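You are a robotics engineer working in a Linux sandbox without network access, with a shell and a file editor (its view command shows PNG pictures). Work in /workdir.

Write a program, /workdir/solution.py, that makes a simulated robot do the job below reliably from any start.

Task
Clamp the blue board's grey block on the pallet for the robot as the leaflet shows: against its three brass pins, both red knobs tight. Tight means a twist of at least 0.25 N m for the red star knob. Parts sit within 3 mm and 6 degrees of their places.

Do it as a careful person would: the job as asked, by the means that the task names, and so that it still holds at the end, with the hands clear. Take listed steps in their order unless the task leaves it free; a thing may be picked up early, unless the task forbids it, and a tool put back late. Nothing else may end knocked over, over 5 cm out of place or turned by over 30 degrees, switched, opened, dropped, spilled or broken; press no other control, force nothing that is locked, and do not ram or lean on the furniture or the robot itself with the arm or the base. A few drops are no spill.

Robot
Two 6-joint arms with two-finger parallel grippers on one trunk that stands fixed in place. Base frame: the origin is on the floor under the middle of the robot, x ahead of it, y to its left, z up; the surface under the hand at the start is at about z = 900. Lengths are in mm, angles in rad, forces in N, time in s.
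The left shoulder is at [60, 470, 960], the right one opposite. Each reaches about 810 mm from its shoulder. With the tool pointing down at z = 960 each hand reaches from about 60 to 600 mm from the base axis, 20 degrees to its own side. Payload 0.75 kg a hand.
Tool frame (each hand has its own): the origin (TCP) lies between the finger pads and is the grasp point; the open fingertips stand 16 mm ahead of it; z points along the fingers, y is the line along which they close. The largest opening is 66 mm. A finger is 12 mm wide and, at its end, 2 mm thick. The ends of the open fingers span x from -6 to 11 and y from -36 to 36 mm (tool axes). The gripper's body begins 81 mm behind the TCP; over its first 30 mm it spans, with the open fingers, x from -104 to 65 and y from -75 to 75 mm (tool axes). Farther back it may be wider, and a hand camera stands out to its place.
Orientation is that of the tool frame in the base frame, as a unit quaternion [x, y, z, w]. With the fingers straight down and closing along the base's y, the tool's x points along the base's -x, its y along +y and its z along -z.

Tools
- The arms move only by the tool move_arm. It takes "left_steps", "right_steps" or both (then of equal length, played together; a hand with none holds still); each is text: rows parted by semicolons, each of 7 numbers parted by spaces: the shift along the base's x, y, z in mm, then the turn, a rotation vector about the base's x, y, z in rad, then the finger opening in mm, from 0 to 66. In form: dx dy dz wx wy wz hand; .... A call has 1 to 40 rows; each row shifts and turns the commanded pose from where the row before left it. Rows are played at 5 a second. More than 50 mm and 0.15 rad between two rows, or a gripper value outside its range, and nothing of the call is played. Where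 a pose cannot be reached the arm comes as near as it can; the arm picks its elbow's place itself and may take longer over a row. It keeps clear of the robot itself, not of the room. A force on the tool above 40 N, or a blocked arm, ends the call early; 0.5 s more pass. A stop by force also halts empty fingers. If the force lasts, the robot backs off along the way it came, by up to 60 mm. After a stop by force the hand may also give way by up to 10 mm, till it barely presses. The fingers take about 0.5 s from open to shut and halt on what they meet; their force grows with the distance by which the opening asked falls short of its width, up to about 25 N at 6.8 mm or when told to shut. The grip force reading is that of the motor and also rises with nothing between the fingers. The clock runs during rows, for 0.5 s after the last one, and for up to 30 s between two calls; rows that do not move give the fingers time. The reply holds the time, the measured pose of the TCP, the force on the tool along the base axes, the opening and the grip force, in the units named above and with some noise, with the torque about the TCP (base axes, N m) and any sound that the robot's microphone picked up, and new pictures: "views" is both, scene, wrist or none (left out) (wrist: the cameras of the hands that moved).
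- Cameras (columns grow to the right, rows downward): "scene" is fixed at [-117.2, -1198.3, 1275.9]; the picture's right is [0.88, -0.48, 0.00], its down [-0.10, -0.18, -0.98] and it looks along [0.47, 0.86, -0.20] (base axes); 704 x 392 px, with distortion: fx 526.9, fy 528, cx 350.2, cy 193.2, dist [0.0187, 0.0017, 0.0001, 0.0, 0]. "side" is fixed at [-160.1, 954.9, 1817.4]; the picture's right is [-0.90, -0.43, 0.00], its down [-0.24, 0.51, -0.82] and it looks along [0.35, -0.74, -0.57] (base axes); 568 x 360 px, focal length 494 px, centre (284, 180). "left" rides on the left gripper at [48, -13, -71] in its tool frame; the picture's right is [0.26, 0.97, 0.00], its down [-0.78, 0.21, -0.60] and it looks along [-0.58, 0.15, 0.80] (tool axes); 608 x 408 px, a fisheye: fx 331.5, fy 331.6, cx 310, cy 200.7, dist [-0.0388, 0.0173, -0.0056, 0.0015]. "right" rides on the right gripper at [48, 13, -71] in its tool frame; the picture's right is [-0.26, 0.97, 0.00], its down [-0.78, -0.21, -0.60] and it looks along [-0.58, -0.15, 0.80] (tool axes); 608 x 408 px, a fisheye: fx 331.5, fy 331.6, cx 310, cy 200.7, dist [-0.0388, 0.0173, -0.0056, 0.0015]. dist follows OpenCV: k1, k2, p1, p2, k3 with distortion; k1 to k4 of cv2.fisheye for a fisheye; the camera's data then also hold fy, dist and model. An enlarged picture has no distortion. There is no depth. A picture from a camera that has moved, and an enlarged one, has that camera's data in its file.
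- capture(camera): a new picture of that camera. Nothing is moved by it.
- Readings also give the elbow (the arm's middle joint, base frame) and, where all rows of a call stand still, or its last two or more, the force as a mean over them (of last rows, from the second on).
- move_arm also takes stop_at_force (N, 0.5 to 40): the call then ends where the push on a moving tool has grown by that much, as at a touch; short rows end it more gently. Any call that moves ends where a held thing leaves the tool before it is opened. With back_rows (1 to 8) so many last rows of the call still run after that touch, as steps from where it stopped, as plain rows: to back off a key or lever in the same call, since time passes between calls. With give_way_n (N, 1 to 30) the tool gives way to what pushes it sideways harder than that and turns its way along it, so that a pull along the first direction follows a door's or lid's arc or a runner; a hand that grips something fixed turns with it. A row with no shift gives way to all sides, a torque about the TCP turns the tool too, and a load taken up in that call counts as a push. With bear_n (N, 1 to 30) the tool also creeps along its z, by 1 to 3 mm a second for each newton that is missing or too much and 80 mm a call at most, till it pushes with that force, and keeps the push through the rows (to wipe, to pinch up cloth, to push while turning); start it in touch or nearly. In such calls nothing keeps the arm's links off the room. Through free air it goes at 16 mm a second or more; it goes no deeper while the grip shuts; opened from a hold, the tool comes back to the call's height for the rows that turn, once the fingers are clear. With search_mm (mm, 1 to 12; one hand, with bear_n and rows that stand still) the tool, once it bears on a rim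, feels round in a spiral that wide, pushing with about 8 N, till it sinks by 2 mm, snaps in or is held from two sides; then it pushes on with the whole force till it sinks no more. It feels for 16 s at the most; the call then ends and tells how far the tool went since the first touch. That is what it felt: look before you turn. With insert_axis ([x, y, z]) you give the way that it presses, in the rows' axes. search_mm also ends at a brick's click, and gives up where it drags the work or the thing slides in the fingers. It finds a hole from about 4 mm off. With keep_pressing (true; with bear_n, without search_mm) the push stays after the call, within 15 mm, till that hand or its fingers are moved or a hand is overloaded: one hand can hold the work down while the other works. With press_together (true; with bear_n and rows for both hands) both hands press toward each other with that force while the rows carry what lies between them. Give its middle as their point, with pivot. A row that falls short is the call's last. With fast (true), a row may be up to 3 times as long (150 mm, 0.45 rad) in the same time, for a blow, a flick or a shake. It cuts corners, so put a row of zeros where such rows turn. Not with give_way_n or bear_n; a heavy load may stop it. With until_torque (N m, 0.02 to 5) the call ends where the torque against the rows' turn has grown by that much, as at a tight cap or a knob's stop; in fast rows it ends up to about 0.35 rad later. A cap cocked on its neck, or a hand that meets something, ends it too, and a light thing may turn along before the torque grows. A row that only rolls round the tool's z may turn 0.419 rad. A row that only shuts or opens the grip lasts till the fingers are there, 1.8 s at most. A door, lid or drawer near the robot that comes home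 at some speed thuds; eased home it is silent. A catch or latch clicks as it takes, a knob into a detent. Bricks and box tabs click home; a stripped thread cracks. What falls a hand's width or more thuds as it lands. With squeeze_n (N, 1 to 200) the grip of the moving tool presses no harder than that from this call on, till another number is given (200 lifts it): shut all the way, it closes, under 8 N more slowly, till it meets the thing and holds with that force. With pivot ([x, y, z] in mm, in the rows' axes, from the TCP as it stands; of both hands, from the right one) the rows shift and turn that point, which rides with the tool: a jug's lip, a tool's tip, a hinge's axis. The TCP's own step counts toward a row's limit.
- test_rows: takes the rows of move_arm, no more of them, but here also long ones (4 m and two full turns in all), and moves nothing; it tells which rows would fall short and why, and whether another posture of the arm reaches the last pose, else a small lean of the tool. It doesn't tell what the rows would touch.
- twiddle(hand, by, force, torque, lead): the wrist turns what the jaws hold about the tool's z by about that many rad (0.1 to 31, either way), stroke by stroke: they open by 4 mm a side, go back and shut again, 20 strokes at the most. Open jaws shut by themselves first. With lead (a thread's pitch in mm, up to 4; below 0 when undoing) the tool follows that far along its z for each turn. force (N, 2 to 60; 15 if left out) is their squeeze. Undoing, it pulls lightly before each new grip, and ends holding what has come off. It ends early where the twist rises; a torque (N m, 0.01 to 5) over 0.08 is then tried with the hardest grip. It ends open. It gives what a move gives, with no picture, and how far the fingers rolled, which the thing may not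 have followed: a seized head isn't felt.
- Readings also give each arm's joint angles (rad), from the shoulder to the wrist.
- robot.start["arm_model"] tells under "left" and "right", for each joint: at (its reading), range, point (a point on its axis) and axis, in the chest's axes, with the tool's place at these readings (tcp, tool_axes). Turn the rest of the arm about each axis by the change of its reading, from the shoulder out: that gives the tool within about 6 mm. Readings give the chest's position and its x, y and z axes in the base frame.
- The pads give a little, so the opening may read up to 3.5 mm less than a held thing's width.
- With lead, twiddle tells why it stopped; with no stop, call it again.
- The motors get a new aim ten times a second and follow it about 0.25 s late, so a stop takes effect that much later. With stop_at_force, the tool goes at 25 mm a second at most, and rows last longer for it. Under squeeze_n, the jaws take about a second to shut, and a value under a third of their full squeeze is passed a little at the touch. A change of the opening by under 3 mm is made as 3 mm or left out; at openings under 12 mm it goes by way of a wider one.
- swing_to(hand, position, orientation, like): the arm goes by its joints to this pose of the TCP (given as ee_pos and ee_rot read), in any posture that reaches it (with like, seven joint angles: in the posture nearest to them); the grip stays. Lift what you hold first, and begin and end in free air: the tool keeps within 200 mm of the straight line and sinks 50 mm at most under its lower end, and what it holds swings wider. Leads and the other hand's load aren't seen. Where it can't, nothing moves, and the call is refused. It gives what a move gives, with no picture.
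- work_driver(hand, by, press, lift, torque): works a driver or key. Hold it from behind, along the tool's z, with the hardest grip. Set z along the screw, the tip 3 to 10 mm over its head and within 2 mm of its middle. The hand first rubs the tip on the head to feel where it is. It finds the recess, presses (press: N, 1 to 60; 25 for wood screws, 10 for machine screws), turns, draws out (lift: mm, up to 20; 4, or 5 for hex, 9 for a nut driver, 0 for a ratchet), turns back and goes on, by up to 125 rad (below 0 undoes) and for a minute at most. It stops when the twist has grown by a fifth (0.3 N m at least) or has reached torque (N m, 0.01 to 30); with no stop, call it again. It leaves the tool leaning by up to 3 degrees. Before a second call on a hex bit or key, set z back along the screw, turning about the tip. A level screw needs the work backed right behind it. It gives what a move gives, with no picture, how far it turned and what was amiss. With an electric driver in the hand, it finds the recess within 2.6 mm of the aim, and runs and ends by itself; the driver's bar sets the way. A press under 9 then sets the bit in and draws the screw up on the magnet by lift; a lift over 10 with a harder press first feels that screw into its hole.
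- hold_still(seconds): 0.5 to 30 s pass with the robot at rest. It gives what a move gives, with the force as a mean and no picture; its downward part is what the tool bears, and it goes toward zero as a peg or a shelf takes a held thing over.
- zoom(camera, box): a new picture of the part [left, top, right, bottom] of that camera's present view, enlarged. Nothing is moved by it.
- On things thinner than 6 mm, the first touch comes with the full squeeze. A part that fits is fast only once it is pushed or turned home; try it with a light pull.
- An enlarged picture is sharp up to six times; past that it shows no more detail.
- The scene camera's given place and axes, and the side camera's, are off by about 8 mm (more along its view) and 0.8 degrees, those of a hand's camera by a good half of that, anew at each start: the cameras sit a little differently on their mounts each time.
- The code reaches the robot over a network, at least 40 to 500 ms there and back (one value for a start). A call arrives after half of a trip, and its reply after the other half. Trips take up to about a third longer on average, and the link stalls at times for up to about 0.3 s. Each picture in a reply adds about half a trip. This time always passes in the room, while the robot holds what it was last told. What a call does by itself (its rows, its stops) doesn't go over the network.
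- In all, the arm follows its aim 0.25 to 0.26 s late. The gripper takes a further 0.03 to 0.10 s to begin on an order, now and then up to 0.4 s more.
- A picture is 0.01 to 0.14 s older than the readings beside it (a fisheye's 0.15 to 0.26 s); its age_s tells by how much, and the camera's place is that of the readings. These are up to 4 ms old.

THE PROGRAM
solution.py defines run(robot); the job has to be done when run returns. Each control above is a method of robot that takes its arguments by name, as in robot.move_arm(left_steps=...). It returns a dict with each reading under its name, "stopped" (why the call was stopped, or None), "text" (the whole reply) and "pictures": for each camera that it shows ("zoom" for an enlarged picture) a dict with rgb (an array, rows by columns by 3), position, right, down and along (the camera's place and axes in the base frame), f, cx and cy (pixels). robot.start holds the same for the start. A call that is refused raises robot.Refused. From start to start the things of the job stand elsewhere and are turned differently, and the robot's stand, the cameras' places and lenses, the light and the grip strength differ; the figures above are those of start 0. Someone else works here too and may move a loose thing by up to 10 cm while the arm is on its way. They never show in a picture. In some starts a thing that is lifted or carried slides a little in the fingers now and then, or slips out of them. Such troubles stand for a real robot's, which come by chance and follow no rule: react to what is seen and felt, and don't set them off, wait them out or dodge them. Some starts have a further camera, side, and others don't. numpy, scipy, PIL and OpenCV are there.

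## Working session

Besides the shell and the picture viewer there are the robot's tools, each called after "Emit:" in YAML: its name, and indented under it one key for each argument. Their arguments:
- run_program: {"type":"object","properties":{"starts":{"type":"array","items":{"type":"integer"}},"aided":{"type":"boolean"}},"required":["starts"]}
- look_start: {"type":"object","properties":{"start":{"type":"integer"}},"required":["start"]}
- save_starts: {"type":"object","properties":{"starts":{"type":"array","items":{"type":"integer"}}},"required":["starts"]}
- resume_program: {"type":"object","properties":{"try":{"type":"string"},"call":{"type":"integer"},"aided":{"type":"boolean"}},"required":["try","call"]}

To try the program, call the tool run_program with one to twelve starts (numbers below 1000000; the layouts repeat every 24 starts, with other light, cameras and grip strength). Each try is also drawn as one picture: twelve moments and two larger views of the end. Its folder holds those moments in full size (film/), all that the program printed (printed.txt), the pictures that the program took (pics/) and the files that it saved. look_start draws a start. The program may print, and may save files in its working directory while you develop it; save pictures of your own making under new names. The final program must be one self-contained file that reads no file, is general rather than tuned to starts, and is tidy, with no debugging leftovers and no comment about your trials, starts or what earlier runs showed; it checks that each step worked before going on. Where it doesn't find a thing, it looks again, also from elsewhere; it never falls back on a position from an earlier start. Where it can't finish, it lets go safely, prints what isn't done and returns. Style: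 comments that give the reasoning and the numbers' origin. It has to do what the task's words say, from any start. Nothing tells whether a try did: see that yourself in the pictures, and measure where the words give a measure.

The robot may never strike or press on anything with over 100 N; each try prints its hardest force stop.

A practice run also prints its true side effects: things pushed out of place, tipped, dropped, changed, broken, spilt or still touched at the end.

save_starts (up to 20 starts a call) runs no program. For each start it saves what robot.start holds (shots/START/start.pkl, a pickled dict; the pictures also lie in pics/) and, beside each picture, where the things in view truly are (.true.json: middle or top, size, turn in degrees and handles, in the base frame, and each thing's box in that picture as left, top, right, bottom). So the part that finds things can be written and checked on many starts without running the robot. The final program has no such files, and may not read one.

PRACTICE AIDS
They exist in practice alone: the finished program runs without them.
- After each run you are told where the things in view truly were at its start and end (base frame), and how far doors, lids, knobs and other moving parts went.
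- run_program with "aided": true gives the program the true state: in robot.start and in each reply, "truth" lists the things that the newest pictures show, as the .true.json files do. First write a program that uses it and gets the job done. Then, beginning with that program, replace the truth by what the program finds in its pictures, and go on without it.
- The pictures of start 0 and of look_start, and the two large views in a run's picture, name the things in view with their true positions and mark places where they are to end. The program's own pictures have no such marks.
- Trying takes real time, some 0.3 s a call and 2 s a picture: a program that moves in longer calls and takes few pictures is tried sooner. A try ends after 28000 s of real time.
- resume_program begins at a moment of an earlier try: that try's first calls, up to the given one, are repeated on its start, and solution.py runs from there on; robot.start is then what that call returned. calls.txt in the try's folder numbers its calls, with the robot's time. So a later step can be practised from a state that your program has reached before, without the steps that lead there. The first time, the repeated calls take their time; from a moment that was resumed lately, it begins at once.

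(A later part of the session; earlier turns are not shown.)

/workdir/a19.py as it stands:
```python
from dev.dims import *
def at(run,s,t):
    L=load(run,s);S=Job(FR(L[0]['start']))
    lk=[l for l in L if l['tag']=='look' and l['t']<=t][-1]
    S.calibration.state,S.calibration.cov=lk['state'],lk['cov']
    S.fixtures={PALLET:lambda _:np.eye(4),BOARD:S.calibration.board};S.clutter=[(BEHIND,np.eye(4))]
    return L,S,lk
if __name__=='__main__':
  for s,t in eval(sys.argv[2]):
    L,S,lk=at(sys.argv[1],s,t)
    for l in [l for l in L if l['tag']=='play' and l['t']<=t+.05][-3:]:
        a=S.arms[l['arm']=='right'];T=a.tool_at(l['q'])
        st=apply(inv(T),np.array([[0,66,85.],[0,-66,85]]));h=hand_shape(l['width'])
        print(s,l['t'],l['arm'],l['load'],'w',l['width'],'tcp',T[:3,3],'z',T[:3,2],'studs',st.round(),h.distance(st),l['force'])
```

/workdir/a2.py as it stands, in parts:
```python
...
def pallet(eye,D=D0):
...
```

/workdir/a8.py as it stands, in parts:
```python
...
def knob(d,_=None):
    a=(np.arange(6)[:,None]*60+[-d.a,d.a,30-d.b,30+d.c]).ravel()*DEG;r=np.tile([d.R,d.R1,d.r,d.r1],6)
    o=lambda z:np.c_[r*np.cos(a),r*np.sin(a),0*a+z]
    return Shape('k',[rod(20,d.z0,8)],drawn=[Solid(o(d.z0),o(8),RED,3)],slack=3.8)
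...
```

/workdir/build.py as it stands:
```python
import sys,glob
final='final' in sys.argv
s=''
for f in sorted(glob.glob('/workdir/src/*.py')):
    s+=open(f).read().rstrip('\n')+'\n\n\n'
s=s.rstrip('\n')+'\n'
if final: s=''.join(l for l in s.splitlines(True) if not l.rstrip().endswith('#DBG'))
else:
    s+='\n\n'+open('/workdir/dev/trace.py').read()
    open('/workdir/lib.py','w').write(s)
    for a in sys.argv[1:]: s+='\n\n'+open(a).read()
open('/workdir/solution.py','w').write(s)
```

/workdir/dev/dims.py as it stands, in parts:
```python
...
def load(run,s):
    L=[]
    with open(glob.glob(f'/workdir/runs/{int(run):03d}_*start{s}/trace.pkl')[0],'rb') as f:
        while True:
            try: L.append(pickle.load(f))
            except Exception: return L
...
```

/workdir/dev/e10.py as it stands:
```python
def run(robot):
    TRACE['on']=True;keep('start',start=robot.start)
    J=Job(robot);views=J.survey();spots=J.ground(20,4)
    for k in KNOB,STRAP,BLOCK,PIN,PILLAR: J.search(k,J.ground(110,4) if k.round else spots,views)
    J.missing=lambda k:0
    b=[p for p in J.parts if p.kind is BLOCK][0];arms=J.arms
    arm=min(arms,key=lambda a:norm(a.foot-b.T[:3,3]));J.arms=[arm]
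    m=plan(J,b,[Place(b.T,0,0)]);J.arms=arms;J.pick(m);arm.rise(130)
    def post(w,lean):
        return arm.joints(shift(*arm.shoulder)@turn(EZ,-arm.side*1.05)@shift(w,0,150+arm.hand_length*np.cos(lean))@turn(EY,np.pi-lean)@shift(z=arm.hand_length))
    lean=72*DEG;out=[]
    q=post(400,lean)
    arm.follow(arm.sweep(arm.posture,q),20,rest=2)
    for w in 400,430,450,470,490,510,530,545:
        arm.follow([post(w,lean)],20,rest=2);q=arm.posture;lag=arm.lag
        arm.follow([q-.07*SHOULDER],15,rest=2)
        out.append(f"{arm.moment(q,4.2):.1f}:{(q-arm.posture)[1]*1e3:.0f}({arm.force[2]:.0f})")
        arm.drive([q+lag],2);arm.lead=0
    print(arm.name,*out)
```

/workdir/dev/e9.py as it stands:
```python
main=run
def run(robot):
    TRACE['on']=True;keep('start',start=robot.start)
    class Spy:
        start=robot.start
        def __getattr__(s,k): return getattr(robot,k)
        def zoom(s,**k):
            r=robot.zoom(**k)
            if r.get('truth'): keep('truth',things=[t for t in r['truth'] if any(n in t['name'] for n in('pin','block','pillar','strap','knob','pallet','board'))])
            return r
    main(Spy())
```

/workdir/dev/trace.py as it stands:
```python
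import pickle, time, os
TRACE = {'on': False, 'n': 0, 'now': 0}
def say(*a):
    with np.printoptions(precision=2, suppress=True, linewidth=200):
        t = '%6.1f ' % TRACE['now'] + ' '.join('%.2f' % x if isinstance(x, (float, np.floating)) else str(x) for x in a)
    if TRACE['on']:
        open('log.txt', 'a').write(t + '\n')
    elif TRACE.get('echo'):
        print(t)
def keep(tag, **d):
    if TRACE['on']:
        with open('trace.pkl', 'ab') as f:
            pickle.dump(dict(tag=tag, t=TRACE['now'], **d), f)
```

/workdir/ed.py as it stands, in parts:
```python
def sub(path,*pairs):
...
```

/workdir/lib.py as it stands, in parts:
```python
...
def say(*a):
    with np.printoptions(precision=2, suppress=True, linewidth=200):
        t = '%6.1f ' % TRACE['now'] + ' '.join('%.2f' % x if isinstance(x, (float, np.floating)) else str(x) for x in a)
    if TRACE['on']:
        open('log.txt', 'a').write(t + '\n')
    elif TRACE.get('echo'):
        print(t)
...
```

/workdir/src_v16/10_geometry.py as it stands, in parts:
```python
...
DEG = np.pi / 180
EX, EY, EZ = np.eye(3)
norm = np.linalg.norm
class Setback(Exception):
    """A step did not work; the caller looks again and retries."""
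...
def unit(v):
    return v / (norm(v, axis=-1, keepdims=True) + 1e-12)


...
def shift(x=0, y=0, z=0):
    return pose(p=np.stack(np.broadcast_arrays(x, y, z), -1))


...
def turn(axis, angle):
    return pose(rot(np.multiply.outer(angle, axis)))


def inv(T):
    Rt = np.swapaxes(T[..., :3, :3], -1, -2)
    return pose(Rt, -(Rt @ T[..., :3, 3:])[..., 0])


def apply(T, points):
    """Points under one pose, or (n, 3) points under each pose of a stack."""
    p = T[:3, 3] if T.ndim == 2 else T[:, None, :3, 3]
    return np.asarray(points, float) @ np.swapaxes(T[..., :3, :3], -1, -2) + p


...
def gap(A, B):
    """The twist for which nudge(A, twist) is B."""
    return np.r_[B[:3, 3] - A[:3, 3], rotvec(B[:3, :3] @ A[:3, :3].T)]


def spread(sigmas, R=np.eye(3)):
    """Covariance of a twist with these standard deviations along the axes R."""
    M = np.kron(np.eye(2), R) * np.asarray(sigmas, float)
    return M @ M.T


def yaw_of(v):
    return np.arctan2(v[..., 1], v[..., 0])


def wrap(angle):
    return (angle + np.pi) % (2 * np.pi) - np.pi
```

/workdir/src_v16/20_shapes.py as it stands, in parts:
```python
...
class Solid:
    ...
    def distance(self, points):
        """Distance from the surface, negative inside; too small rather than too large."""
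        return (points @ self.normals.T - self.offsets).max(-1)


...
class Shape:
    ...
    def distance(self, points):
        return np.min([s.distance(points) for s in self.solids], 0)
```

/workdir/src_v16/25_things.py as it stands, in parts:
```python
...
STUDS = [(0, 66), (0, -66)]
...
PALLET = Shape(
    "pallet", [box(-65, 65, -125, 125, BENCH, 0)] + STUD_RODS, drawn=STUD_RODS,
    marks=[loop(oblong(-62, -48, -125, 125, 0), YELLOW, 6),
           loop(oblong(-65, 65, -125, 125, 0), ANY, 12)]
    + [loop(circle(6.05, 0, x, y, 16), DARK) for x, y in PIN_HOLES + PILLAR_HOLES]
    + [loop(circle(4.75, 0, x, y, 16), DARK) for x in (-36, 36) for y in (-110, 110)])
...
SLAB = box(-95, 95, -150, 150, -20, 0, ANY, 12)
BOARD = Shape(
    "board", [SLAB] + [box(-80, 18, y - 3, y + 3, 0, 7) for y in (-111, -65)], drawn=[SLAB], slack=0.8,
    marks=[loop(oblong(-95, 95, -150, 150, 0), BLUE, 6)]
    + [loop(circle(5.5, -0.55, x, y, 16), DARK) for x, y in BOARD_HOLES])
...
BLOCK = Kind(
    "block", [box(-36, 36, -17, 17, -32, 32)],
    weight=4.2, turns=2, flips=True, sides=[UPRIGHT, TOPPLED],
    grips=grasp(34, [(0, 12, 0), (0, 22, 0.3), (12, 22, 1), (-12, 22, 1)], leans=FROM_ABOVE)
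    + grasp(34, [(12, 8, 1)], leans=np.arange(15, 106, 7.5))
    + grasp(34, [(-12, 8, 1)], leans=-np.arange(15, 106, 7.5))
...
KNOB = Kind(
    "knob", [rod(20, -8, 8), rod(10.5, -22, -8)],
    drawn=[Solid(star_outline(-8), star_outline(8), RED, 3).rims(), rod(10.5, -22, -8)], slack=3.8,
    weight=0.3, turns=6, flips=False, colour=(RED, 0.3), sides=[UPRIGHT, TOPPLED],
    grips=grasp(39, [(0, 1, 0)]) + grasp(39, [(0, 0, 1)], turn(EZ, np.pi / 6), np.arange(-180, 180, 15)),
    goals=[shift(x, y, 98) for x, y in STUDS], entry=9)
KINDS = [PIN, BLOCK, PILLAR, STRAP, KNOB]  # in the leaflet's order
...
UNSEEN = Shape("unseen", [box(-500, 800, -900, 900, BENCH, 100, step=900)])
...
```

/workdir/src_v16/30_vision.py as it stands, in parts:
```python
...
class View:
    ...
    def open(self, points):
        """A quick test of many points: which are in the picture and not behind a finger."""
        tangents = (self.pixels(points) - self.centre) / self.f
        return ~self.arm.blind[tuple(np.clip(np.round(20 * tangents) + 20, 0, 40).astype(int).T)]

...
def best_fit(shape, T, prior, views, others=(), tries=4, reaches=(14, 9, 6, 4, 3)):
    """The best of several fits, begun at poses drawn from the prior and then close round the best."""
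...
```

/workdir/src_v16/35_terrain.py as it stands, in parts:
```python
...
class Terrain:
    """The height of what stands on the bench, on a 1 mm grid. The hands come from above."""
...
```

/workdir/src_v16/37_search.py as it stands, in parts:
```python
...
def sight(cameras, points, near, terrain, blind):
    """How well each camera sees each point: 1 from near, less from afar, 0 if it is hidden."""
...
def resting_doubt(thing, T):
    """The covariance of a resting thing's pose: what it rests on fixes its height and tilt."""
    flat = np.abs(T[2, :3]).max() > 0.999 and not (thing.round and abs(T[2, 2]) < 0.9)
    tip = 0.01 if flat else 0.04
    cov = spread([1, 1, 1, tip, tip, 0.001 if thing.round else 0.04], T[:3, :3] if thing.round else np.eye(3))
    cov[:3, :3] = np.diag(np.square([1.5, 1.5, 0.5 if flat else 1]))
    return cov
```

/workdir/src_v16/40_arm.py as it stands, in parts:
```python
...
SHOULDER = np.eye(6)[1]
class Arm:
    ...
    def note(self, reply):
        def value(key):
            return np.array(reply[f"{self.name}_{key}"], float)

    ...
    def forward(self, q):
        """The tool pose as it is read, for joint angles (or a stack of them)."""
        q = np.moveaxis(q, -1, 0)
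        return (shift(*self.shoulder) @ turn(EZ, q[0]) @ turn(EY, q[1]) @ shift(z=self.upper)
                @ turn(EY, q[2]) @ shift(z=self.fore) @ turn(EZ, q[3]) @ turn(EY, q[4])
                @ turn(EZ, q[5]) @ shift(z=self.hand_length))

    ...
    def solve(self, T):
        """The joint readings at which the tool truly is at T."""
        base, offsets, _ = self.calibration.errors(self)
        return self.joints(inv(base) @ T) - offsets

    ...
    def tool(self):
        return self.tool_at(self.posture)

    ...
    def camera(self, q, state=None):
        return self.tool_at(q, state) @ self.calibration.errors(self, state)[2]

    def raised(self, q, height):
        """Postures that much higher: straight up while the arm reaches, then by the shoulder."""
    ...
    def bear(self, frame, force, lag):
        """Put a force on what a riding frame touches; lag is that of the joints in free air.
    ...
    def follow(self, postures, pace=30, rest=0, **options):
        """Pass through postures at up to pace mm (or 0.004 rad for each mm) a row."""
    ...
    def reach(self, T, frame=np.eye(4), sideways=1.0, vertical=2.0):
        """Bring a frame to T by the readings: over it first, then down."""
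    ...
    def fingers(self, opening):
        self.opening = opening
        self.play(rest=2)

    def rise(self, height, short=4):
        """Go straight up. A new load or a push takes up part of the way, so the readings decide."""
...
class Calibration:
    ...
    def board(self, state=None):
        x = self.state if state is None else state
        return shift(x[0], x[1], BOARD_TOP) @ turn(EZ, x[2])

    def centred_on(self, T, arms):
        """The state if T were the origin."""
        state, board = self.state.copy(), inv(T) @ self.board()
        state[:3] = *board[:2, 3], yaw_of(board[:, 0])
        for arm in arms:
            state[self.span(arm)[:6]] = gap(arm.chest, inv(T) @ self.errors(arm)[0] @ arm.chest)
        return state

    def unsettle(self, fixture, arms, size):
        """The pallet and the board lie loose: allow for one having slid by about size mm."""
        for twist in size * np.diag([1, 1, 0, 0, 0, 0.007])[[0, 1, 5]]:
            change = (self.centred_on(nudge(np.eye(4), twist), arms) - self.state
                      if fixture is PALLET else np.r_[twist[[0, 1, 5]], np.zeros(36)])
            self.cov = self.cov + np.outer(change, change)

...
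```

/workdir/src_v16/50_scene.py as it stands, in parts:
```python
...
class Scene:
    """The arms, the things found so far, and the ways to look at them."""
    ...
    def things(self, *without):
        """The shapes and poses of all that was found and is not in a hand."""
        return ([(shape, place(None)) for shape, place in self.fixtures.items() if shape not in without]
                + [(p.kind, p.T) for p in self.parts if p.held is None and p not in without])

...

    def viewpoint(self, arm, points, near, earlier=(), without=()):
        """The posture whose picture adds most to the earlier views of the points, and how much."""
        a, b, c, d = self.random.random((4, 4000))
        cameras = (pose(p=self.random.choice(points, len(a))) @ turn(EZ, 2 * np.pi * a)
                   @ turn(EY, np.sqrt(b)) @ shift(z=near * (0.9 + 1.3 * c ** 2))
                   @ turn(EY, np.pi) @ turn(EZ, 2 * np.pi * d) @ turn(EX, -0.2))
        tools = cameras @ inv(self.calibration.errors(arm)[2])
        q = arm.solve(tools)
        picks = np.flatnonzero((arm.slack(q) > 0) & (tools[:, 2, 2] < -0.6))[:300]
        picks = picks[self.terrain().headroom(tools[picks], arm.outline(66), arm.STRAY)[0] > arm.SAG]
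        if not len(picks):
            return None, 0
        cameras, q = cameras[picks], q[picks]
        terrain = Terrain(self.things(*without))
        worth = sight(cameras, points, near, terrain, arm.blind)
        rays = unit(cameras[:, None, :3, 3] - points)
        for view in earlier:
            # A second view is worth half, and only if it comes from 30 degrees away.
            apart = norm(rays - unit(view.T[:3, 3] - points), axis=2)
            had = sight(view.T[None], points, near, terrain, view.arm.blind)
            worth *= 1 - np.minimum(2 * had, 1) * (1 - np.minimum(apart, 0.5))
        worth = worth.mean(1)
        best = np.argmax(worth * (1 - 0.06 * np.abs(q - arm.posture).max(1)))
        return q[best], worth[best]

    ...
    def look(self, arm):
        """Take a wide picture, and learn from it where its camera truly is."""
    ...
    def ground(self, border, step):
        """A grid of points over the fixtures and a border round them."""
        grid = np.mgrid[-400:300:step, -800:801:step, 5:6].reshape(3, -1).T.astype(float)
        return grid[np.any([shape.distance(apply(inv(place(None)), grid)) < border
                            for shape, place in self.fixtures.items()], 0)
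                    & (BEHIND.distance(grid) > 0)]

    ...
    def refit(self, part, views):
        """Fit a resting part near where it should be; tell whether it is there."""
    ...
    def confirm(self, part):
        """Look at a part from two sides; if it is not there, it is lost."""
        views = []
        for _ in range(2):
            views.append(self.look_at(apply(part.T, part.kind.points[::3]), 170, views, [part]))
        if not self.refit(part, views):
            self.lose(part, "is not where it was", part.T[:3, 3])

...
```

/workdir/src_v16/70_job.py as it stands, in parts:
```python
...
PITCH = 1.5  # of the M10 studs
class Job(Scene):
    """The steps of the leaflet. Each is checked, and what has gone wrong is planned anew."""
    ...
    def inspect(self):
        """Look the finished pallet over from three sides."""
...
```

```bash
cd /workdir; cat ed.py; cat > p1.py <<'E'
from ed import sub
sub(30, '''        begin = best.T
    return best
''', '''        begin = best.T
    return best


def nearby_fit(shape, T, prior, wider, views, others):
    """The fit within a prior or, if that is poor and the other clearly better, within a wider one."""
    fit = best_fit(shape, T, prior, views, others, 5, (24, 14, 9, 5, 3))
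    other = best_fit(shape, T, wider, views, others, 25, (24, 14, 9, 5, 3)) if fit.merit < 0.5 else fit
    return other if other.merit > fit.merit + 0.08 else fit
''')
sub(40,
'''        crank = np.arctan2(60, 300)
        self.range = np.array(model["range"])[[0, 1, 3, 4, 5, 6]] + [0.04, -0.04]
        self.range[1:3] += [[crank], [-crank]]
''','''        self.range = np.delete(model["range"], 2, 0) + CRANK[:, None] + [0.04, -0.04]
''',
'''        # Angles here are those of the straight lines from joint to joint; the upper arm is cranked.
''','',
'''SHOULDER = np.eye(6)[1]
''','''SHOULDER, ELBOW = np.eye(6)[1:3]
# Angles here are those of the straight lines from joint to joint, though the upper arm is
# cranked. Of the seven joints that the robot lists, the third is fixed.
CRANK = np.arctan2(60, 300) * (SHOULDER - ELBOW)
''',
'''        self.stopped = reply["stopped"]
''','''        self.bend = value("joint angles")[3] + CRANK[2]
        self.stopped = reply["stopped"]
''',
'stays bent by 0.3.','stays bent by 0.38.','np.cos(0.3)','np.cos(0.38)',
'''    def travel(self, goal, opening, terrain):
        """Go up, over what stands in the way, and as far down to a posture as is safe at speed."""
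''','''    def unlock(self):
        """A stretched elbow may snap through. Rows cannot bring it back, but a move by the joints can."""
        if self.bend < 0.15:
            self.aim = self.raised(self.posture + 0.2 * ELBOW - 0.1 * SHOULDER, 50)
            T, self.lead = self.forward(self.aim), 0.0
            self.note(self.robot.swing_to(
                hand=self.name, position=T[:3, 3].tolist(), like=np.insert(self.aim - CRANK, 2, 0).tolist(),
                orientation=Rotation.from_matrix(T[:3, :3]).as_quat().tolist()))
            say("UNLOCK", self.bend, self.aim, self.posture, self.stopped)  #DBG

    def travel(self, goal, opening, terrain):
        """Go up, over what stands in the way, and as far down to a posture as is safe at speed."""
        self.unlock()
''',
'''"""A stop shifts the robot's aim unseen; in free air no joint truly lags by over 0.025."""''',
'''"""A stop shifts the robot's aim unseen, so in free air a lag of over 0.025 is written off."""''',
'''            if done < height - short:
''','''            if done < height - short and self.push > -14:  # the block and friction pull with 8 N
''')
sub(50,
'''        unseen = [(UNSEEN, np.eye(4))] * any(map(self.missing, KINDS))
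''','''        unseen = [(UNSEEN, np.eye(4))] * (not self.surveyed or any(map(self.missing, KINDS)))
''',
'''        self.fixtures, self.parts, self.clutter = {}, [], [(UNSEEN, shift(1040, 0, 200))]
''','''        self.fixtures, self.clutter = {}, [(UNSEEN, shift(1040, 0, 200))]
        self.parts = [part for part in self.parts if part.goal is not None]  # these go with the pallet
''',
'''PALLET, lambda _: np.eye(4), (), 250):''','''PALLET, lambda _: np.eye(4), self.things(), 250):''',
('''        kind = part.kind
        fit = best_fit(kind, part.T''','''        say("   refit"'''),
'''        kind, doubt = part.kind, resting_doubt(part.kind, part.T)
        wider = doubt + spread([4, 4, 0, 0, 0, 0.08])
        fit = nearby_fit(kind, part.T, doubt, wider, views, self.things(part))
''',
'''            return all(p.kind.distance(apply(inv(p.T), core)).min() > 0 for p in self.parts)
''','''            return (all(p.kind.distance(apply(inv(p.T), core)).min() > 0 for p in self.parts)
                    and all(shape.distance(apply(inv(T), core)).mean() > 0 for shape, T in self.things()))
''')
sub(70,
('''        fits = []
        # It can slide''','''        say("   load"'''),
'''        # It can slide along the pads and turn between them: a little, or else farther.
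        doubts = [spread([slide, 0.5, slide, 0.015, twist, 0.015], tool[:3, :3])
                  for slide, twist in ((2, 0.05), (5, 0.2))]
        fit = nearby_fit(part.kind, tool @ part.held, *doubts, [view], self.things())
''',
'*[f.merit for f in fits], gap(part.held','fit.merit, gap(part.held',
('''    @staticmethod
    def swing''','''    def start_thread'''),
'''    @staticmethod
    def swing(arm, axis, angle, begin=None, **options):
        """Turn the hand about an upright axis, rising or sinking as the thread does; return the turn."""
        angles = np.linspace(0, angle, int(abs(angle) / 0.05) + 2)
        screw = shift(*axis[:2], PITCH * angles / (2 * np.pi)) @ turn(EZ, angles) @ shift(*-axis[:2])
        begin = arm.tool if begin is None else begin
        arm.follow(arm.solve(screw @ begin), **options)
        return angle / 2 + wrap(yaw_of((arm.tool @ inv(begin))[:, 0]) - angle / 2)

''',
'''        Friction falsifies the twist by up to 0.25 N m, so it has to read 0.55 twice running.
        """
        turned, twists = 0, [0]
''','''        The twist grows by 0.025 N m a degree, and leaning fingers slip round the knob at about 0.5.
        Friction adds up to 0.25 to the reading, so that has to average 0.45 over ten degrees.
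        """
        turned, twists = 0, [0, 0, 0]
''',
'''            if min(twists[-2:]) > 0.55:''','''            if np.mean(twists[-4:]) > 0.45 or min(twists[-2:]) > 0.6:''',
'''                self.swing(arm, axis, start - yaw, pace=35, rest=2)
                if arm.stopped or not self.refit(knob, [self.look(arm)]):
                    raise Setback("the hand has lost the knob")
            arm.reach(shift(*axis[:2], knob.T[2, 3]) @ turn(EZ, start) @ grip, np.eye(4), 1.5, 2.5)
            lag = arm.lag
''','''                self.swing(arm, axis, start - yaw, shift(*knob.T[:3, 3]) @ turn(EZ, yaw) @ grip, pace=35, rest=2)
                if arm.stopped or not self.refit(knob, [self.look(arm)]):
                    raise Setback("the hand has lost the knob")
            self.follow_pallet(knob)
            arm.reach(shift(*knob.T[:3, 3]) @ turn(EZ, start) @ grip, np.eye(4), 1.5, 2.5)
''',
'''                arm.bear(np.eye(4), np.zeros(3), lag)
                turned, tight''','''                turned, tight''',
'''            arm.opening = 62
            arm.bear(np.eye(4), np.zeros(3), lag)
            if tight:
                arm.rise(40)
                self.confirm(knob)
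                if knob.T[2, 3] > axis[2] + 2.5:
''','''            arm.fingers(62)
            self.calibration.unsettle(PALLET, self.arms, 2 if tight else 0.3)
            if tight:
                arm.rise(40)
                self.confirm(knob)
                self.follow_pallet(knob)
                if knob.T[2, 3] > axis[2] + 3:
''',
'''    def screw_down(self, knob):''','''    def follow_pallet(self, knob):
        """A knob cannot leave its stud: if it is seen beside it, turning it has slid the pallet."""
        slid = shift(*knob.T[:2, 3] - STUDS[knob.goal])
        self.calibration.state, knob.T = self.calibration.centred_on(slid, self.arms), inv(slid) @ knob.T

    def screw_down(self, knob):''',
('''        """Mark the parts that are at a goal''','''    def carry'''),
'''        """Mark the parts that are at a goal, with half a millimetre and a degree in hand."""
        for part in self.parts:
            # A part in a hole, on a stud or under a clamp is surer of its place than any view is.
            leeway, part.goal = 1 if part.goal is None else 2.5, None
            limits = 2.5 * np.array([leeway if part.kind is BLOCK else 3] * 2 + [leeway])
            for number, goal in enumerate(part.kind.goals if part.kind in KINDS else []):
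                off = part.T[:3, 3] - goal[:3, 3]
                if part.kind is KNOB:  # anywhere along its thread
                    off[2] -= np.clip(off[2], 0, KNOB.entry)
                axes = [2] if part.kind.round or part.kind is KNOB else [0, 2]
                askew = norm((goal @ part.kind.twins - part.T)[:, :3, axes], axis=1).max(1).min()
                if norm(off / limits) < 1 and askew < 5 * DEG * leeway:
                    part.goal = number

''')
E
python3 p1.py; python3 build.py dev/e9.py; cat a16.py; sed -n 53,75p dev/dims.py; grep -n " 10[0-9][0-9]\.\| 96[0-9]\." runs/016_start0/calls.txt | head -12 | cut -c1-100
```

```text
def sub(path,*pairs):
    path='/workdir/src/'+[f for f in __import__('os').listdir('/workdir/src') if f.startswith(str(path))][0]
    s=open(path).read()
    for a,b in zip(pairs[::2],pairs[1::2]):
        if isinstance(a,tuple):
            i=s.index(a[0]);j=s.index(a[1],i) if a[1] else len(s);assert s.count(a[0])==1,a
            s=s[:i]+b+s[j:]
        else:
            assert s.count(a)==1,(s.count(a),a)
            s=s.replace(a,b)
    open(path,'w').write(s)
from dev.dims import *
for s in map(int,sys.argv[1:]):
    S,V,tr=surveyed(s,15 if s in(0,1,3,5,9,11) else 13 if s in(2,4,6) else 12);t0=time.time();S.survey=lambda:V
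    def no(*a,**k): raise Setback('more looks')
    S.look_at=no
    try: S.take_stock()
    except Setback as e: print(e)
    o=[f"{p.kind.name}{min([norm(p.T[:3,3]-t.T[:3,3]) for t in tr if t.kind is p.kind],default=0):.0f}" for p in S.parts];t1=time.time()
    def pick(m):
        a=m.arm;a.read=a.forward(a.solve(m.part.T@m.grip));a.load=m.part;m.part.held=inv(m.grip);m.part.width=m.width;o.append(f"{m.part.kind.name[:3]}:{a.name[0]}{np.arccos(-a.tool[2,2].clip(-1,1))/DEG:.0f}")
    def put(a,places):
        pl,T,op=landing(a,places,S.terrain());p=a.load;a.read=a.forward(a.solve(T@inv(p.held)));p.T,p.held,a.load=T,None,None;o[-1]+=("L" if pl.cost else "")+f"/{np.arccos(-a.tool[2,2].clip(-1,1))/DEG:.0f}"+(f"M{a.moment(a.posture,p.kind.weight):.1f}" if a.moment(a.posture,p.kind.weight)>11.4 else "")
    def screw(k):
        a,g,h,l=widest_swing(S,k);k.tight=True;o.append(f"[{a.name[0]}{np.arccos(-g[2,2])/DEG:.0f} {(h-l)/DEG:.0f}]")
    S.pick,S.put,S.screw_down,S.inspect=pick,put,screw,int
    try: S.assemble()
    except Setback as e: print(e)
    print(s,*o,round(t1-t0),round(time.time()-t1),flush=True)
    def __init__(s,st): s.start=st
def feed(S,l):
    a=S.arms[l['arm']=='right'];a.read=a.forward(l['q']);a.width=l['width'];a.picture=lambda *w:l['pic'];return a
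exec(open('/workdir/dev/stub.py').read())
PP={0:(460,20),1:(460,120),2:(510,170),3:(460,120),4:(460,220),5:(460,120),6:(460,320),7:(510,270),8:(460,220),9:(560,20),10:(510,270),11:(460,70)}
def surveyed(s,run=None):
    L=load(run or (9 if s in(0,4) else 12),s);S=Job(FR(L[0]['start']))
    S.fixtures={PALLET:lambda _:np.eye(4),BOARD:S.calibration.board};S.clutter=[(BEHIND,np.eye(4))]
    sv=[l for l in L if l['tag']=='survey']
    if sv: ns=sv[0]['n'];sv=sv[0]
    elif run and run>12:
        t=float([l for l in open(glob.glob(f'/workdir/runs/{run:03d}_*start{s}/log.txt')[0]) if 'SURVEY' in l][0].split()[0])
        lk=[l for l in L if l['tag']=='look' and l['t']<=t+.05];ns=[l['n'] for l in lk[-10:]];sv=[l for l in L if l['tag']=='look' and l['t']>t+.05][0]
    else:
        n=[l for l in L if l['tag']=='fit'][0]['n'];ns=range(n-9,n+1);sv=[l for l in L if l['tag']=='look' and l['n']==n+1][0]
    S.calibration.state,S.calibration.cov=sv['state'],sv['cov'];V=[]
    for l in L:
        if l['tag']=='view' and l['n'] in ns: V.append(S.view(feed(S,l)));V[-1].number=l['n']
    tr=[]
    if s%24<12:
        th=[t for f in glob.glob(f'/workdir/shots/{s%24}/pics/*.true.json') for t in json.load(open(f))['things']]
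        tr=truth_parts(th,np.r_[PP[s%24],924])[0]
    return S,V,tr
534:534 961.2 s move_arm
535:535 961.4 s zoom
536:536 962.9 s move_arm
537:537 964.0 s move_arm
538:538 965.4 s move_arm
539:539 966.8 s move_arm
540:540 968.7 s move_arm
541:541 968.9 s zoom
559:559 1000.4 s move_arm
560:560 1001.2 s move_arm
561:561 1002.1 s move_arm
562:562 1003.4 s move_arm
```

```bash
cd /workdir; export OMP_NUM_THREADS=1 OPENBLAS_NUM_THREADS=1; python3 - <<'E'
from ed import sub
sub(40,'self.push > -14:  # the block and friction pull with 8 N','self.push > -20:  # the block and friction pull with about 8 N')
E
python3 build.py dev/e9.py; cat > a44.py <<'E'
from a19 import *
import inspect,textwrap,types,lib
src=textwrap.dedent(inspect.getsource(Scene.viewpoint))
V={'old':src,'had1':src.replace('np.minimum(2 * had, 1)','had'),'had2':src.replace('np.minimum(2 * had, 1)','np.minimum(2 * had, 1) ** 2'),
 'sat':src.replace('np.minimum(2 * had, 1)','np.minimum(1.6 * had, 1) ** 2').replace('worth = sight(cameras, points, near, terrain, arm.blind)','worth = np.minimum(1.6*sight(cameras, points, near, terrain, arm.blind),1)**2')}
V['sat3']=V['sat'].replace('(1 - np.minimum(apart, 0.5))','(1 - 0.6*np.minimum(apart, 0.5))')
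for name,code in V.items():
  d={};exec(code,vars(lib),d)
  for border,n in (55,5),(75,5):
    out=[]
    for s in 3,9,6,0:
        L,S,lk=at('16',s,100);views=[]
        for arm in S.arms:
            for _ in range(n):
                g=S.ground(border,25);g=g[g[:,0]>-215] if border>55 else g
                q,w=d['viewpoint'](S,arm,g,230,views);arm.read=arm.forward(q)
                views.append(types.SimpleNamespace(T=arm.camera(q),arm=arm))
        g=S.ground(150,10);g=g[(BOARD.distance(apply(inv(S.calibration.board()),g))<75)&(g[:,0]>-190)&(g[:,0]<80)]
        W=np.array([sight(v.T[None],g,250,Terrain(S.things()),v.arm.blind)[0] for v in views]);W*=W>.25
        out.append(np.percentile(W.sum(0),[2,10,50]).round(1))
    print(name,border,*out,flush=True)
E
python3 a44.py
```

```text
old 55 [0.  1.2 2.3] [0.7 1.1 2.2] [0.9 1.6 2.7] [0.5 1.2 2.5]
old 75 [0.3 1.3 2.5] [0.7 1.2 2.2] [1.  1.4 2.3] [0.8 1.1 2.1]
had1 55 [0.5 1.3 3.1] [0.  0.5 2.4] [0.8 1.5 3. ] [0.5 1.  2.9]
had1 75 [0.4 1.4 2.6] [0.4 1.1 2.4] [1.  1.3 2.3] [0.  1.1 2.7]
had2 55 [0.  1.  2.6] [1.2 1.5 2.5] [0.7 1.4 2.8] [0.5 1.1 2.7]
had2 75 [0.9 1.6 2.7] [0.4 1.1 2.4] [1.  1.7 2.7] [0.  0.8 2.9]
sat 55 [0.8 1.7 3.1] [0.7 1.4 2.5] [0.7 1.3 2.9] [0.7 1.3 2.8]
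sat 75 [0.8 1.4 2.5] [0.9 1.3 2.5] [0.8 1.6 2.8] [0.8 1.3 2.4]
sat3 55 [0.8 1.8 2.9] [0.9 1.3 2.6] [0.7 1.3 2.9] [0.6 1.3 2.5]
sat3 75 [0.9 1.5 2.5] [0.6 1.3 2.3] [1.2 1.6 2.7] [0.8 1.2 2.4]
```

```bash
cd /workdir; export OMP_NUM_THREADS=1 OPENBLAS_NUM_THREADS=1; python3 - <<'E'
from ed import sub
sub(37,'np.minimum(near / norm(rays, axis=2), 1) ** 2','np.minimum(1.25 * near / norm(rays, axis=2), 1) ** 4')
sub(50,'np.minimum(2 * had, 1) * (1 - np.minimum(apart, 0.5))','had * (1 - np.minimum(apart, 0.5))',
'''        """A grid of points over the fixtures and a border round them."""
        grid = np.mgrid[-400:300:step, -800:801:step, 5:6].reshape(3, -1).T.astype(float)
''','''        """A grid of points over the fixtures and a border round them. The bench ends just before the board."""
        front = apply(self.calibration.board(), SLAB.corners)[:, 0].min() - 60
        grid = np.mgrid[int(front):300:step, -800:801:step, 5:6].reshape(3, -1).T.astype(float)
''')
E
python3 - <<'E'
import pickle,numpy as np
st=pickle.load(open('shots/0/start.pkl','rb'))
keep={k:v for k,v in st.items() if k not in('pictures','text','truth')}
pics={n:{k:(v.tolist() if hasattr(v,'tolist') else v) for k,v in st['pictures'][n].items() if k!='rgb'} for n in('left','right')}
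open('dev/e10.py','w').write(f'''
from numpy import array
def run(robot):
    st={keep!r};st['pictures']={pics!r}
    class R:
        start=st
        def __getattr__(s,k): return getattr(robot,k)
    a=Job(R()).arms[0];a.note(robot.hold_still(seconds=0.5));a.aim=a.posture
    print(a.bend,a.posture,a.read[:3,3]);a.unlock();print(a.bend,a.posture,a.aim,a.read[:3,3],a.stopped)
    q=a.posture+[0.1,-0.3,0.5,0,-0.2,0.3];a.follow([q],rest=2);print(a.posture-q,a.stopped,a.lag)
''')
E
python3 build.py dev/e10.py
```

```text
(no output)
```

Emit:
resume_program:
  try: "016_start0"
  call: 561
  aided: true

```text
start 0: the program ran to its end; ended at 1007 s after 3 calls; force stops 0; side effects: none; picture: runs/017_start0/film.png
truly, at the start (base frame, mm): brass stop pin middle [320.0, -206.0, 925.0], turned -90.0 degrees; brass stop pin middle [320.0, -256.0, 925.0], turned -90.0 degrees; brass stop pin middle [320.0, -306.0, 925.0], turned -90.0 degrees; small grey block middle [380.0, -256.0, 952.0], turned -90.0 degrees; heel pillar middle [518.0, -238.0, 911.0], turned 90.0 degrees; black clamp strap middle [317.0, -416.0, 933.0], turned -90.0 degrees; heel pillar middle [366.0, -144.0, 943.0], turned 112.0 degrees; black clamp strap middle [377.0, -416.0, 933.0], turned -90.0 degrees; red star knob middle [443.0, -361.0, 935.0], turned -90.0 degrees; red star knob middle [442.0, -441.0, 935.0], turned -90.0 degrees; clamp kit board middle [380.0, -331.0, 913.0], turned -90.0 degrees; red T-handle vice wrench middle [599.0, -301.0, 912.0], turned -85.0 degrees; swarf tin middle [590.0, -420.0, 925.0], turned -90.0 degrees; blue shop rag middle [622.0, 318.0, 901.0], its own corners [[506.0, 427.0, 901.0], [512.0, 209.0, 901.0], [732.0, 214.0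, 901.0], [726.0, 432.0, 901.0]], 100% lying open
truly, at the end (base frame, mm): brass stop pin middle [458.0, 66.0, 929.0], turned -97.0 degrees; brass stop pin middle [484.0, 44.0, 929.0], turned -95.0 degrees; brass stop pin middle [484.0, 0.0, 929.0], turned -78.0 degrees; small grey block middle [459.0, 22.0, 956.0], turned -89.0 degrees; heel pillar middle [459.0, -81.0, 956.0], turned 4.0 degrees; black clamp strap middle [459.0, -47.0, 994.0], turned -89.0 degrees; heel pillar middle [457.0, 123.0, 956.0], turned 47.0 degrees; black clamp strap middle [457.0, 90.0, 994.0], turned 90.0 degrees; red star knob middle [458.0, 87.0, 1015.0], turned -110.0 degrees; red star knob middle [442.0, -441.0, 935.0], turned -90.0 degrees; steel pallet middle [458.0, 21.0, 955.0], turned -89.0 degrees; pallet leaflet middle [673.0, -24.0, 1033.0], turned -89.0 degrees; clamp kit board middle [380.0, -331.0, 913.0], turned -90.0 degrees; blue shop rag middle [622.0, 318.0, 901.0], its own corners [[506.0, 427.0, 901.0], [512.0, 209.0, 901.0], [732.0, 214.0, 901.0], [726.0, 432.0, 901.0]], 100% lying open; swarf tin middle [590.0, -420.0, 925.0], turned -90.0 degrees; red T-handle vice wrench middle [599.0, -301.0, 912.0], turned -84.0 degrees
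truly, parts that move: front vice jaw slides from -12 (shut) to 22 (open) mm: 0 at the start, 0 to 0 on the way, 0 at the end; red plate lock lever turns from 0 (shut) to 60 (open) degrees: 0 at the start, 0 to 0 on the way, 0 at the end
-0.15339555984988074 [-1.10052322  0.9647503   0.38        0.93541251  1.68539273 -1.33477051] [ 454.3   46.5 1085.3]
-0.16439555984988075 [-1.09785746  0.92768951  0.38        0.94006672  1.79397987 -1.23303668] [-1.10052322  0.82933311  0.47442047  0.94494293  1.734976   -1.26622278] [ 441.2   70.1 1103. ] None
[-0.00864792  0.26432552 -0.5        -0.01690386  0.26865728  0.08358101] None [ 0.00598216 -0.08        0.59442047  0.02178007 -0.32766115 -0.11676711]
```

```bash
cd /workdir; python3 - <<'E'
s=open('dev/e10.py').read()
s=s[:s.index("    print(a.bend")]+'''
    def rows(*vs):
        r=robot.move_arm(left_steps=";".join(" ".join(f"{x:.3f}" for x in (*v,0,0,0,60)) for v in vs));a.note(r);print(round(a.bend,3),a.read[:3,3],a.stopped,a.force)
    out=unit(apply(a.read,-a.hand_length*EZ)-a.shoulder);up=unit(EZ-out*out[2])
    rows(*[up*15]*5,0*up,0*up)
    out=unit(apply(a.read,-a.hand_length*EZ)-a.shoulder);up=unit(EZ-out*out[2])
    rows(out*15,out*15,0*up,0*up)
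    rows(-up*10,-up*10,*[-up*8-out*15]*4,0*up,0*up)
    rows(*[-out*15]*3,0*up,0*up)
    if a.bend<0.2:
        q=np.array([-1,0.3,1.2,0.9,1.4,-1.2]);T=a.forward(q)
        r=robot.swing_to(hand="left",position=T[:3,3].tolist(),like=np.insert(q-CRANK,2,0).tolist(),orientation=Rotation.from_matrix(T[:3,:3]).as_quat().tolist());a.note(r);print(a.bend,r['text'][:700])
'''
open('dev/e10.py','w').write(s)
E
python3 build.py dev/e10.py
```

```text
(no output)
```

Emit:
resume_program:
  try: "016_start0"
  call: 561
  aided: true

```text
start 0: the program ran to its end; ended at 1013 s after 6 calls; force stops 0; side effects: none; picture: runs/018_start0/film.png
truly, at the start (base frame, mm): brass stop pin middle [320.0, -206.0, 925.0], turned -90.0 degrees; brass stop pin middle [320.0, -256.0, 925.0], turned -90.0 degrees; brass stop pin middle [320.0, -306.0, 925.0], turned -90.0 degrees; small grey block middle [380.0, -256.0, 952.0], turned -90.0 degrees; heel pillar middle [518.0, -238.0, 911.0], turned 90.0 degrees; black clamp strap middle [317.0, -416.0, 933.0], turned -90.0 degrees; heel pillar middle [366.0, -144.0, 943.0], turned 112.0 degrees; black clamp strap middle [377.0, -416.0, 933.0], turned -90.0 degrees; red star knob middle [443.0, -361.0, 935.0], turned -90.0 degrees; red star knob middle [442.0, -441.0, 935.0], turned -90.0 degrees; clamp kit board middle [380.0, -331.0, 913.0], turned -90.0 degrees; red T-handle vice wrench middle [599.0, -301.0, 912.0], turned -85.0 degrees; swarf tin middle [590.0, -420.0, 925.0], turned -90.0 degrees; blue shop rag middle [622.0, 318.0, 901.0], its own corners [[506.0, 427.0, 901.0], [512.0, 209.0, 901.0], [732.0, 214.0, 901.0], [726.0, 432.0, 901.0]], 100% lying open
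truly, at the end (base frame, mm): brass stop pin middle [458.0, 66.0, 929.0], turned -97.0 degrees; small grey block middle [459.0, 22.0, 956.0], turned -89.0 degrees; heel pillar middle [459.0, -81.0, 956.0], turned 4.0 degrees; black clamp strap middle [459.0, -47.0, 994.0], turned -89.0 degrees; heel pillar middle [457.0, 123.0, 956.0], turned 47.0 degrees; black clamp strap middle [457.0, 90.0, 994.0], turned 90.0 degrees; red star knob middle [458.0, 87.0, 1015.0], turned -110.0 degrees; red star knob middle [442.0, -441.0, 935.0], turned -90.0 degrees; steel pallet middle [458.0, 21.0, 955.0], turned -89.0 degrees; pallet leaflet middle [673.0, -24.0, 1033.0], turned -89.0 degrees; clamp kit board middle [380.0, -331.0, 913.0], turned -90.0 degrees; blue shop rag middle [622.0, 318.0, 901.0], its own corners [[506.0, 427.0, 901.0], [512.0, 209.0, 901.0], [732.0, 214.0, 901.0], [726.0, 432.0, 901.0]], 100% lying open; swarf tin middle [590.0, -420.0, 925.0], turned -90.0 degrees; red T-handle vice wrench middle [599.0, -301.0, 912.0], turned -84.0 degrees; paint brush middle [580.0, -610.0, 908.0], turned -82.0 degrees
-0.026 [ 445.6   62.8 1126. ] None [ 0.   0.6 -3.6]
-0.026 [ 445.5   62.9 1126.2] None [ 0.2  0.7 -2.4]
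-0.164 [ 444.9   64.6 1105.8] None [ 1.5 -4.6  3. ]
-0.164 [ 444.9   64.6 1105.8] stopped in row 5 (left hand): the arm was blocked; the commanded pose is now the measured one [ 0.5 -2.7  2.3]
-0.16439555984988075 t: 1012.5
left_ee_pos: [462.3, 93.0, 1143.0]
left_ee_rot: [-0.134, 0.886, 0.146, 0.42]
left_force: [0.5, -0.5, -2.4]
left_ft_torque: [-0.04, -0.06, -0.08]
left_gripper_width: 59.7
left_grasp_force: 0.1
left_joint angles: [1.045, 0.929, 0.0, 0.033, -0.998, 1.899, 0.86]
left_elbow: [197.9, 231.0, 1092.0]
right_ee_pos: [284.7, -472.5, 1171.5]
right_ee_rot: [0.006, 1.0, -0.003, 0.016]
right_force: [-1.0, -0.6, 0.5]
right_ft_torque: [-0.03, 0.0, 0.0]
right_gripper_width: 65.8
right_grasp_force: 0.0
right_joint angles: [-0.007, -0.396, 0.0, 1.587, -0.005, 1.918, 0.003]
right_elbow: [-0.9, -470.0, 1260.1]
chest position: [-0.2, 0.2, 959.9]
chest axes: [[1.0, 0.0, 0.0], [0.0, 1.0, 0.0], [0.0, 0.0, 1
```

```bash
cd /workdir; python3 - <<'E'
s=open('dev/e10.py').read()
s=s[:s.index("    def rows")]+'''
    def rows(*vs,**k):
        out=unit(apply(a.read,-a.hand_length*EZ)-a.shoulder);up=unit(EZ-out*out[2])
        r=robot.move_arm(left_steps=";".join(" ".join(f"{x:.3f}" for x in (*(o*out+u*up),0,0,0,60)) for o,u in vs),**k);a.note(r);print(round(a.bend,3),a.read[:3,3],a.stopped)
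    def sw(q):
        T=a.forward(q)
        r=robot.swing_to(hand="left",position=T[:3,3].tolist(),like=np.insert((q-CRANK)*[-1,1,1,-1,1,-1],2,0).tolist(),orientation=Rotation.from_matrix(T[:3,:3]).as_quat().tolist());a.note(r);print('swing',r['t'],a.bend,a.posture,a.stopped,r['text'].split('chest axes')[1][50:400])
    sw(np.array([-1.1,0.6,0.8,0.94,1.6,-1.3]))
    if a.bend<0.2: sw(np.array([-1.1,0.1,1.5,0.94,1.4,-1.3]))
    if a.bend<0.2: rows(*[(3,20)]*4,(15,0),(0,0),(-10,-20),(-15,-30),(-20,-20),(-20,0),(0,0),(0,0))
    if a.bend<0.2: rows((20,0),(20,0),(20,0),(0,0),(-10,20),(-15,30),(-20,20),(-20,0),(0,0),(0,0))
'''
open('dev/e10.py','w').write(s)
E
python3 build.py dev/e10.py
```

```text
(no output)
```

Emit:
resume_program:
  try: "016_start0"
  call: 561
  aided: true

```text
start 0: the program ran to its end; ended at 1011 s after 5 calls; force stops 0; side effects: none; picture: runs/019_start0/film.png
truly, at the start (base frame, mm): brass stop pin middle [320.0, -206.0, 925.0], turned -90.0 degrees; brass stop pin middle [320.0, -256.0, 925.0], turned -90.0 degrees; brass stop pin middle [320.0, -306.0, 925.0], turned -90.0 degrees; small grey block middle [380.0, -256.0, 952.0], turned -90.0 degrees; heel pillar middle [518.0, -238.0, 911.0], turned 90.0 degrees; black clamp strap middle [317.0, -416.0, 933.0], turned -90.0 degrees; heel pillar middle [366.0, -144.0, 943.0], turned 112.0 degrees; black clamp strap middle [377.0, -416.0, 933.0], turned -90.0 degrees; red star knob middle [443.0, -361.0, 935.0], turned -90.0 degrees; red star knob middle [442.0, -441.0, 935.0], turned -90.0 degrees; clamp kit board middle [380.0, -331.0, 913.0], turned -90.0 degrees; red T-handle vice wrench middle [599.0, -301.0, 912.0], turned -85.0 degrees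; swarf tin middle [590.0, -420.0, 925.0], turned -90.0 degrees; blue shop rag middle [622.0, 318.0, 901.0], its own corners [[506.0, 427.0, 901.0], [512.0, 209.0, 901.0], [732.0, 214.0, 901.0], [726.0, 432.0, 901.0]], 100% lying open
truly, at the end (base frame, mm): brass stop pin middle [458.0, 66.0, 929.0], turned -97.0 degrees; small grey block middle [459.0, 22.0, 956.0], turned -89.0 degrees; heel pillar middle [459.0, -81.0, 956.0], turned 4.0 degrees; black clamp strap middle [459.0, -47.0, 994.0], turned -89.0 degrees; heel pillar middle [457.0, 123.0, 956.0], turned 47.0 degrees; black clamp strap middle [457.0, 90.0, 994.0], turned 90.0 degrees; red star knob middle [458.0, 87.0, 1015.0], turned -110.0 degrees; red star knob middle [442.0, -441.0, 935.0], turned -90.0 degrees; steel pallet middle [458.0, 21.0, 955.0], turned -89.0 degrees; pallet leaflet middle [673.0, -24.0, 1033.0], turned -89.0 degrees; clamp kit board middle [380.0, -331.0, 913.0], turned -90.0 degrees; blue shop rag middle [622.0, 318.0, 901.0], its own corners [[506.0, 427.0, 901.0], [512.0, 209.0, 901.0], [732.0, 214.0, 901.0], [726.0, 432.0, 901.0]], 100% lying open; swarf tin middle [590.0, -420.0, 925.0], turned -90.0 degrees; red T-handle vice wrench middle [599.0, -301.0, 912.0], turned -84.0 degrees; paint brush middle [580.0, -610.0, 908.0], turned -82.0 degrees
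swing 1005.2 -0.16439555984988075 [-1.09578004  0.89496775  0.38        0.94338969  1.75525669 -1.18570634] None 0]]
stops so far: 1
swing 1006.9 -0.16639555984988075 [-1.09564881  0.89305652  0.38        0.94269876  1.75475156 -1.1850762 ] None 0]]
stops so far: 1
-0.166 [ 444.5   70.2 1124.2] stopped in row 12 (left hand): the arm was blocked; the commanded pose is now the measured one
-0.129 [ 446.5   67.4 1115.6] None
```

```bash
cd /workdir; python3 - <<'E'
s=open('dev/e10.py').read()
s=s[:s.index("    def rows")]+'''
    def rows(*vs,**k):
        out=unit(apply(a.read,-a.hand_length*EZ)-a.shoulder);up=unit(EZ-out*out[2]);ax=np.cross(up,out)
        r=robot.move_arm(left_steps=";".join(" ".join(f"{x:.4f}" for x in (*(o*out+u*up),*w*ax,60)) for o,u,w in vs),pivot=(-a.hand_length*a.read[:3,2]).tolist(),**k);a.note(r);print(round(a.bend,3),a.read[:3,3],a.stopped)
    Z=[(0,0,0)]*2
    rows(*[(3,20,0)]*4,*Z)
    rows(*[(-7,0,0.1)]*4,*[(-7,0,-0.1)]*4,*Z)
    if a.bend<0.2:
        rows((30,0,0),(30,0,0),*Z)
        rows(*[(-7,0,-0.1)]*4,*[(-7,0,0.1)]*4,*Z)
    if a.bend<0.2:
        out=unit(apply(a.read,-a.hand_length*EZ)-a.shoulder)
        print(robot.test_rows(left_steps=" ".join(f"{x:.4f}" for x in (*-100*out,0,0,0,60)))['text'][:600])
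        rows(*[(45,0,0)]*4,*Z)
        rows(*[(-45,0,0)]*4,*Z)
'''
open('dev/e10.py','w').write(s)
E
python3 build.py dev/e10.py
```

```text
(no output)
```

Emit:
resume_program:
  try: "016_start0"
  call: 561
  aided: true

```text
start 0: the program ran to its end; ended at 1015 s after 8 calls; force stops 0; side effects: none; picture: runs/020_start0/film.png
truly, at the start (base frame, mm): brass stop pin middle [320.0, -206.0, 925.0], turned -90.0 degrees; brass stop pin middle [320.0, -256.0, 925.0], turned -90.0 degrees; brass stop pin middle [320.0, -306.0, 925.0], turned -90.0 degrees; small grey block middle [380.0, -256.0, 952.0], turned -90.0 degrees; heel pillar middle [518.0, -238.0, 911.0], turned 90.0 degrees; black clamp strap middle [317.0, -416.0, 933.0], turned -90.0 degrees; heel pillar middle [366.0, -144.0, 943.0], turned 112.0 degrees; black clamp strap middle [377.0, -416.0, 933.0], turned -90.0 degrees; red star knob middle [443.0, -361.0, 935.0], turned -90.0 degrees; red star knob middle [442.0, -441.0, 935.0], turned -90.0 degrees; clamp kit board middle [380.0, -331.0, 913.0], turned -90.0 degrees; red T-handle vice wrench middle [599.0, -301.0, 912.0], turned -85.0 degrees; swarf tin middle [590.0, -420.0, 925.0], turned -90.0 degrees; blue shop rag middle [622.0, 318.0, 901.0], its own corners [[506.0, 427.0, 901.0], [512.0, 209.0, 901.0], [732.0, 214.0, 901.0], [726.0, 432.0, 901.0]], 100% lying open
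truly, at the end (base frame, mm): brass stop pin middle [458.0, 66.0, 929.0], turned -97.0 degrees; small grey block middle [459.0, 22.0, 956.0], turned -89.0 degrees; heel pillar middle [459.0, -81.0, 956.0], turned 4.0 degrees; black clamp strap middle [459.0, -47.0, 994.0], turned -89.0 degrees; heel pillar middle [457.0, 123.0, 956.0], turned 47.0 degrees; black clamp strap middle [457.0, 90.0, 994.0], turned 90.0 degrees; red star knob middle [458.0, 87.0, 1015.0], turned -110.0 degrees; red star knob middle [442.0, -441.0, 935.0], turned -90.0 degrees; steel pallet middle [458.0, 21.0, 955.0], turned -89.0 degrees; pallet leaflet middle [673.0, -24.0, 1033.0], turned -89.0 degrees; clamp kit board middle [380.0, -331.0, 913.0], turned -90.0 degrees; blue shop rag middle [622.0, 318.0, 901.0], its own corners [[506.0, 427.0, 901.0], [512.0, 209.0, 901.0], [732.0, 214.0, 901.0], [726.0, 432.0, 901.0]], 100% lying open; swarf tin middle [590.0, -420.0, 925.0], turned -90.0 degrees; red T-handle vice wrench middle [599.0, -301.0, 912.0], turned -84.0 degrees; paint brush middle [580.0, -610.0, 908.0], turned -82.0 degrees
-0.049 [ 452.4   51.7 1097.5] None
-0.166 [ 434.7   86.6 1099. ] None
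-0.073 [ 453.1   53.3 1098.7] None
-0.166 [ 444.4   69.  1101. ] None
every row is in reach
-0.057 [ 452.1   52.  1099. ] None
-0.164 [ 446.1   60.2 1108.8] stopped in row 6 (left hand): the arm was blocked; the commanded pose is now the measured one
```

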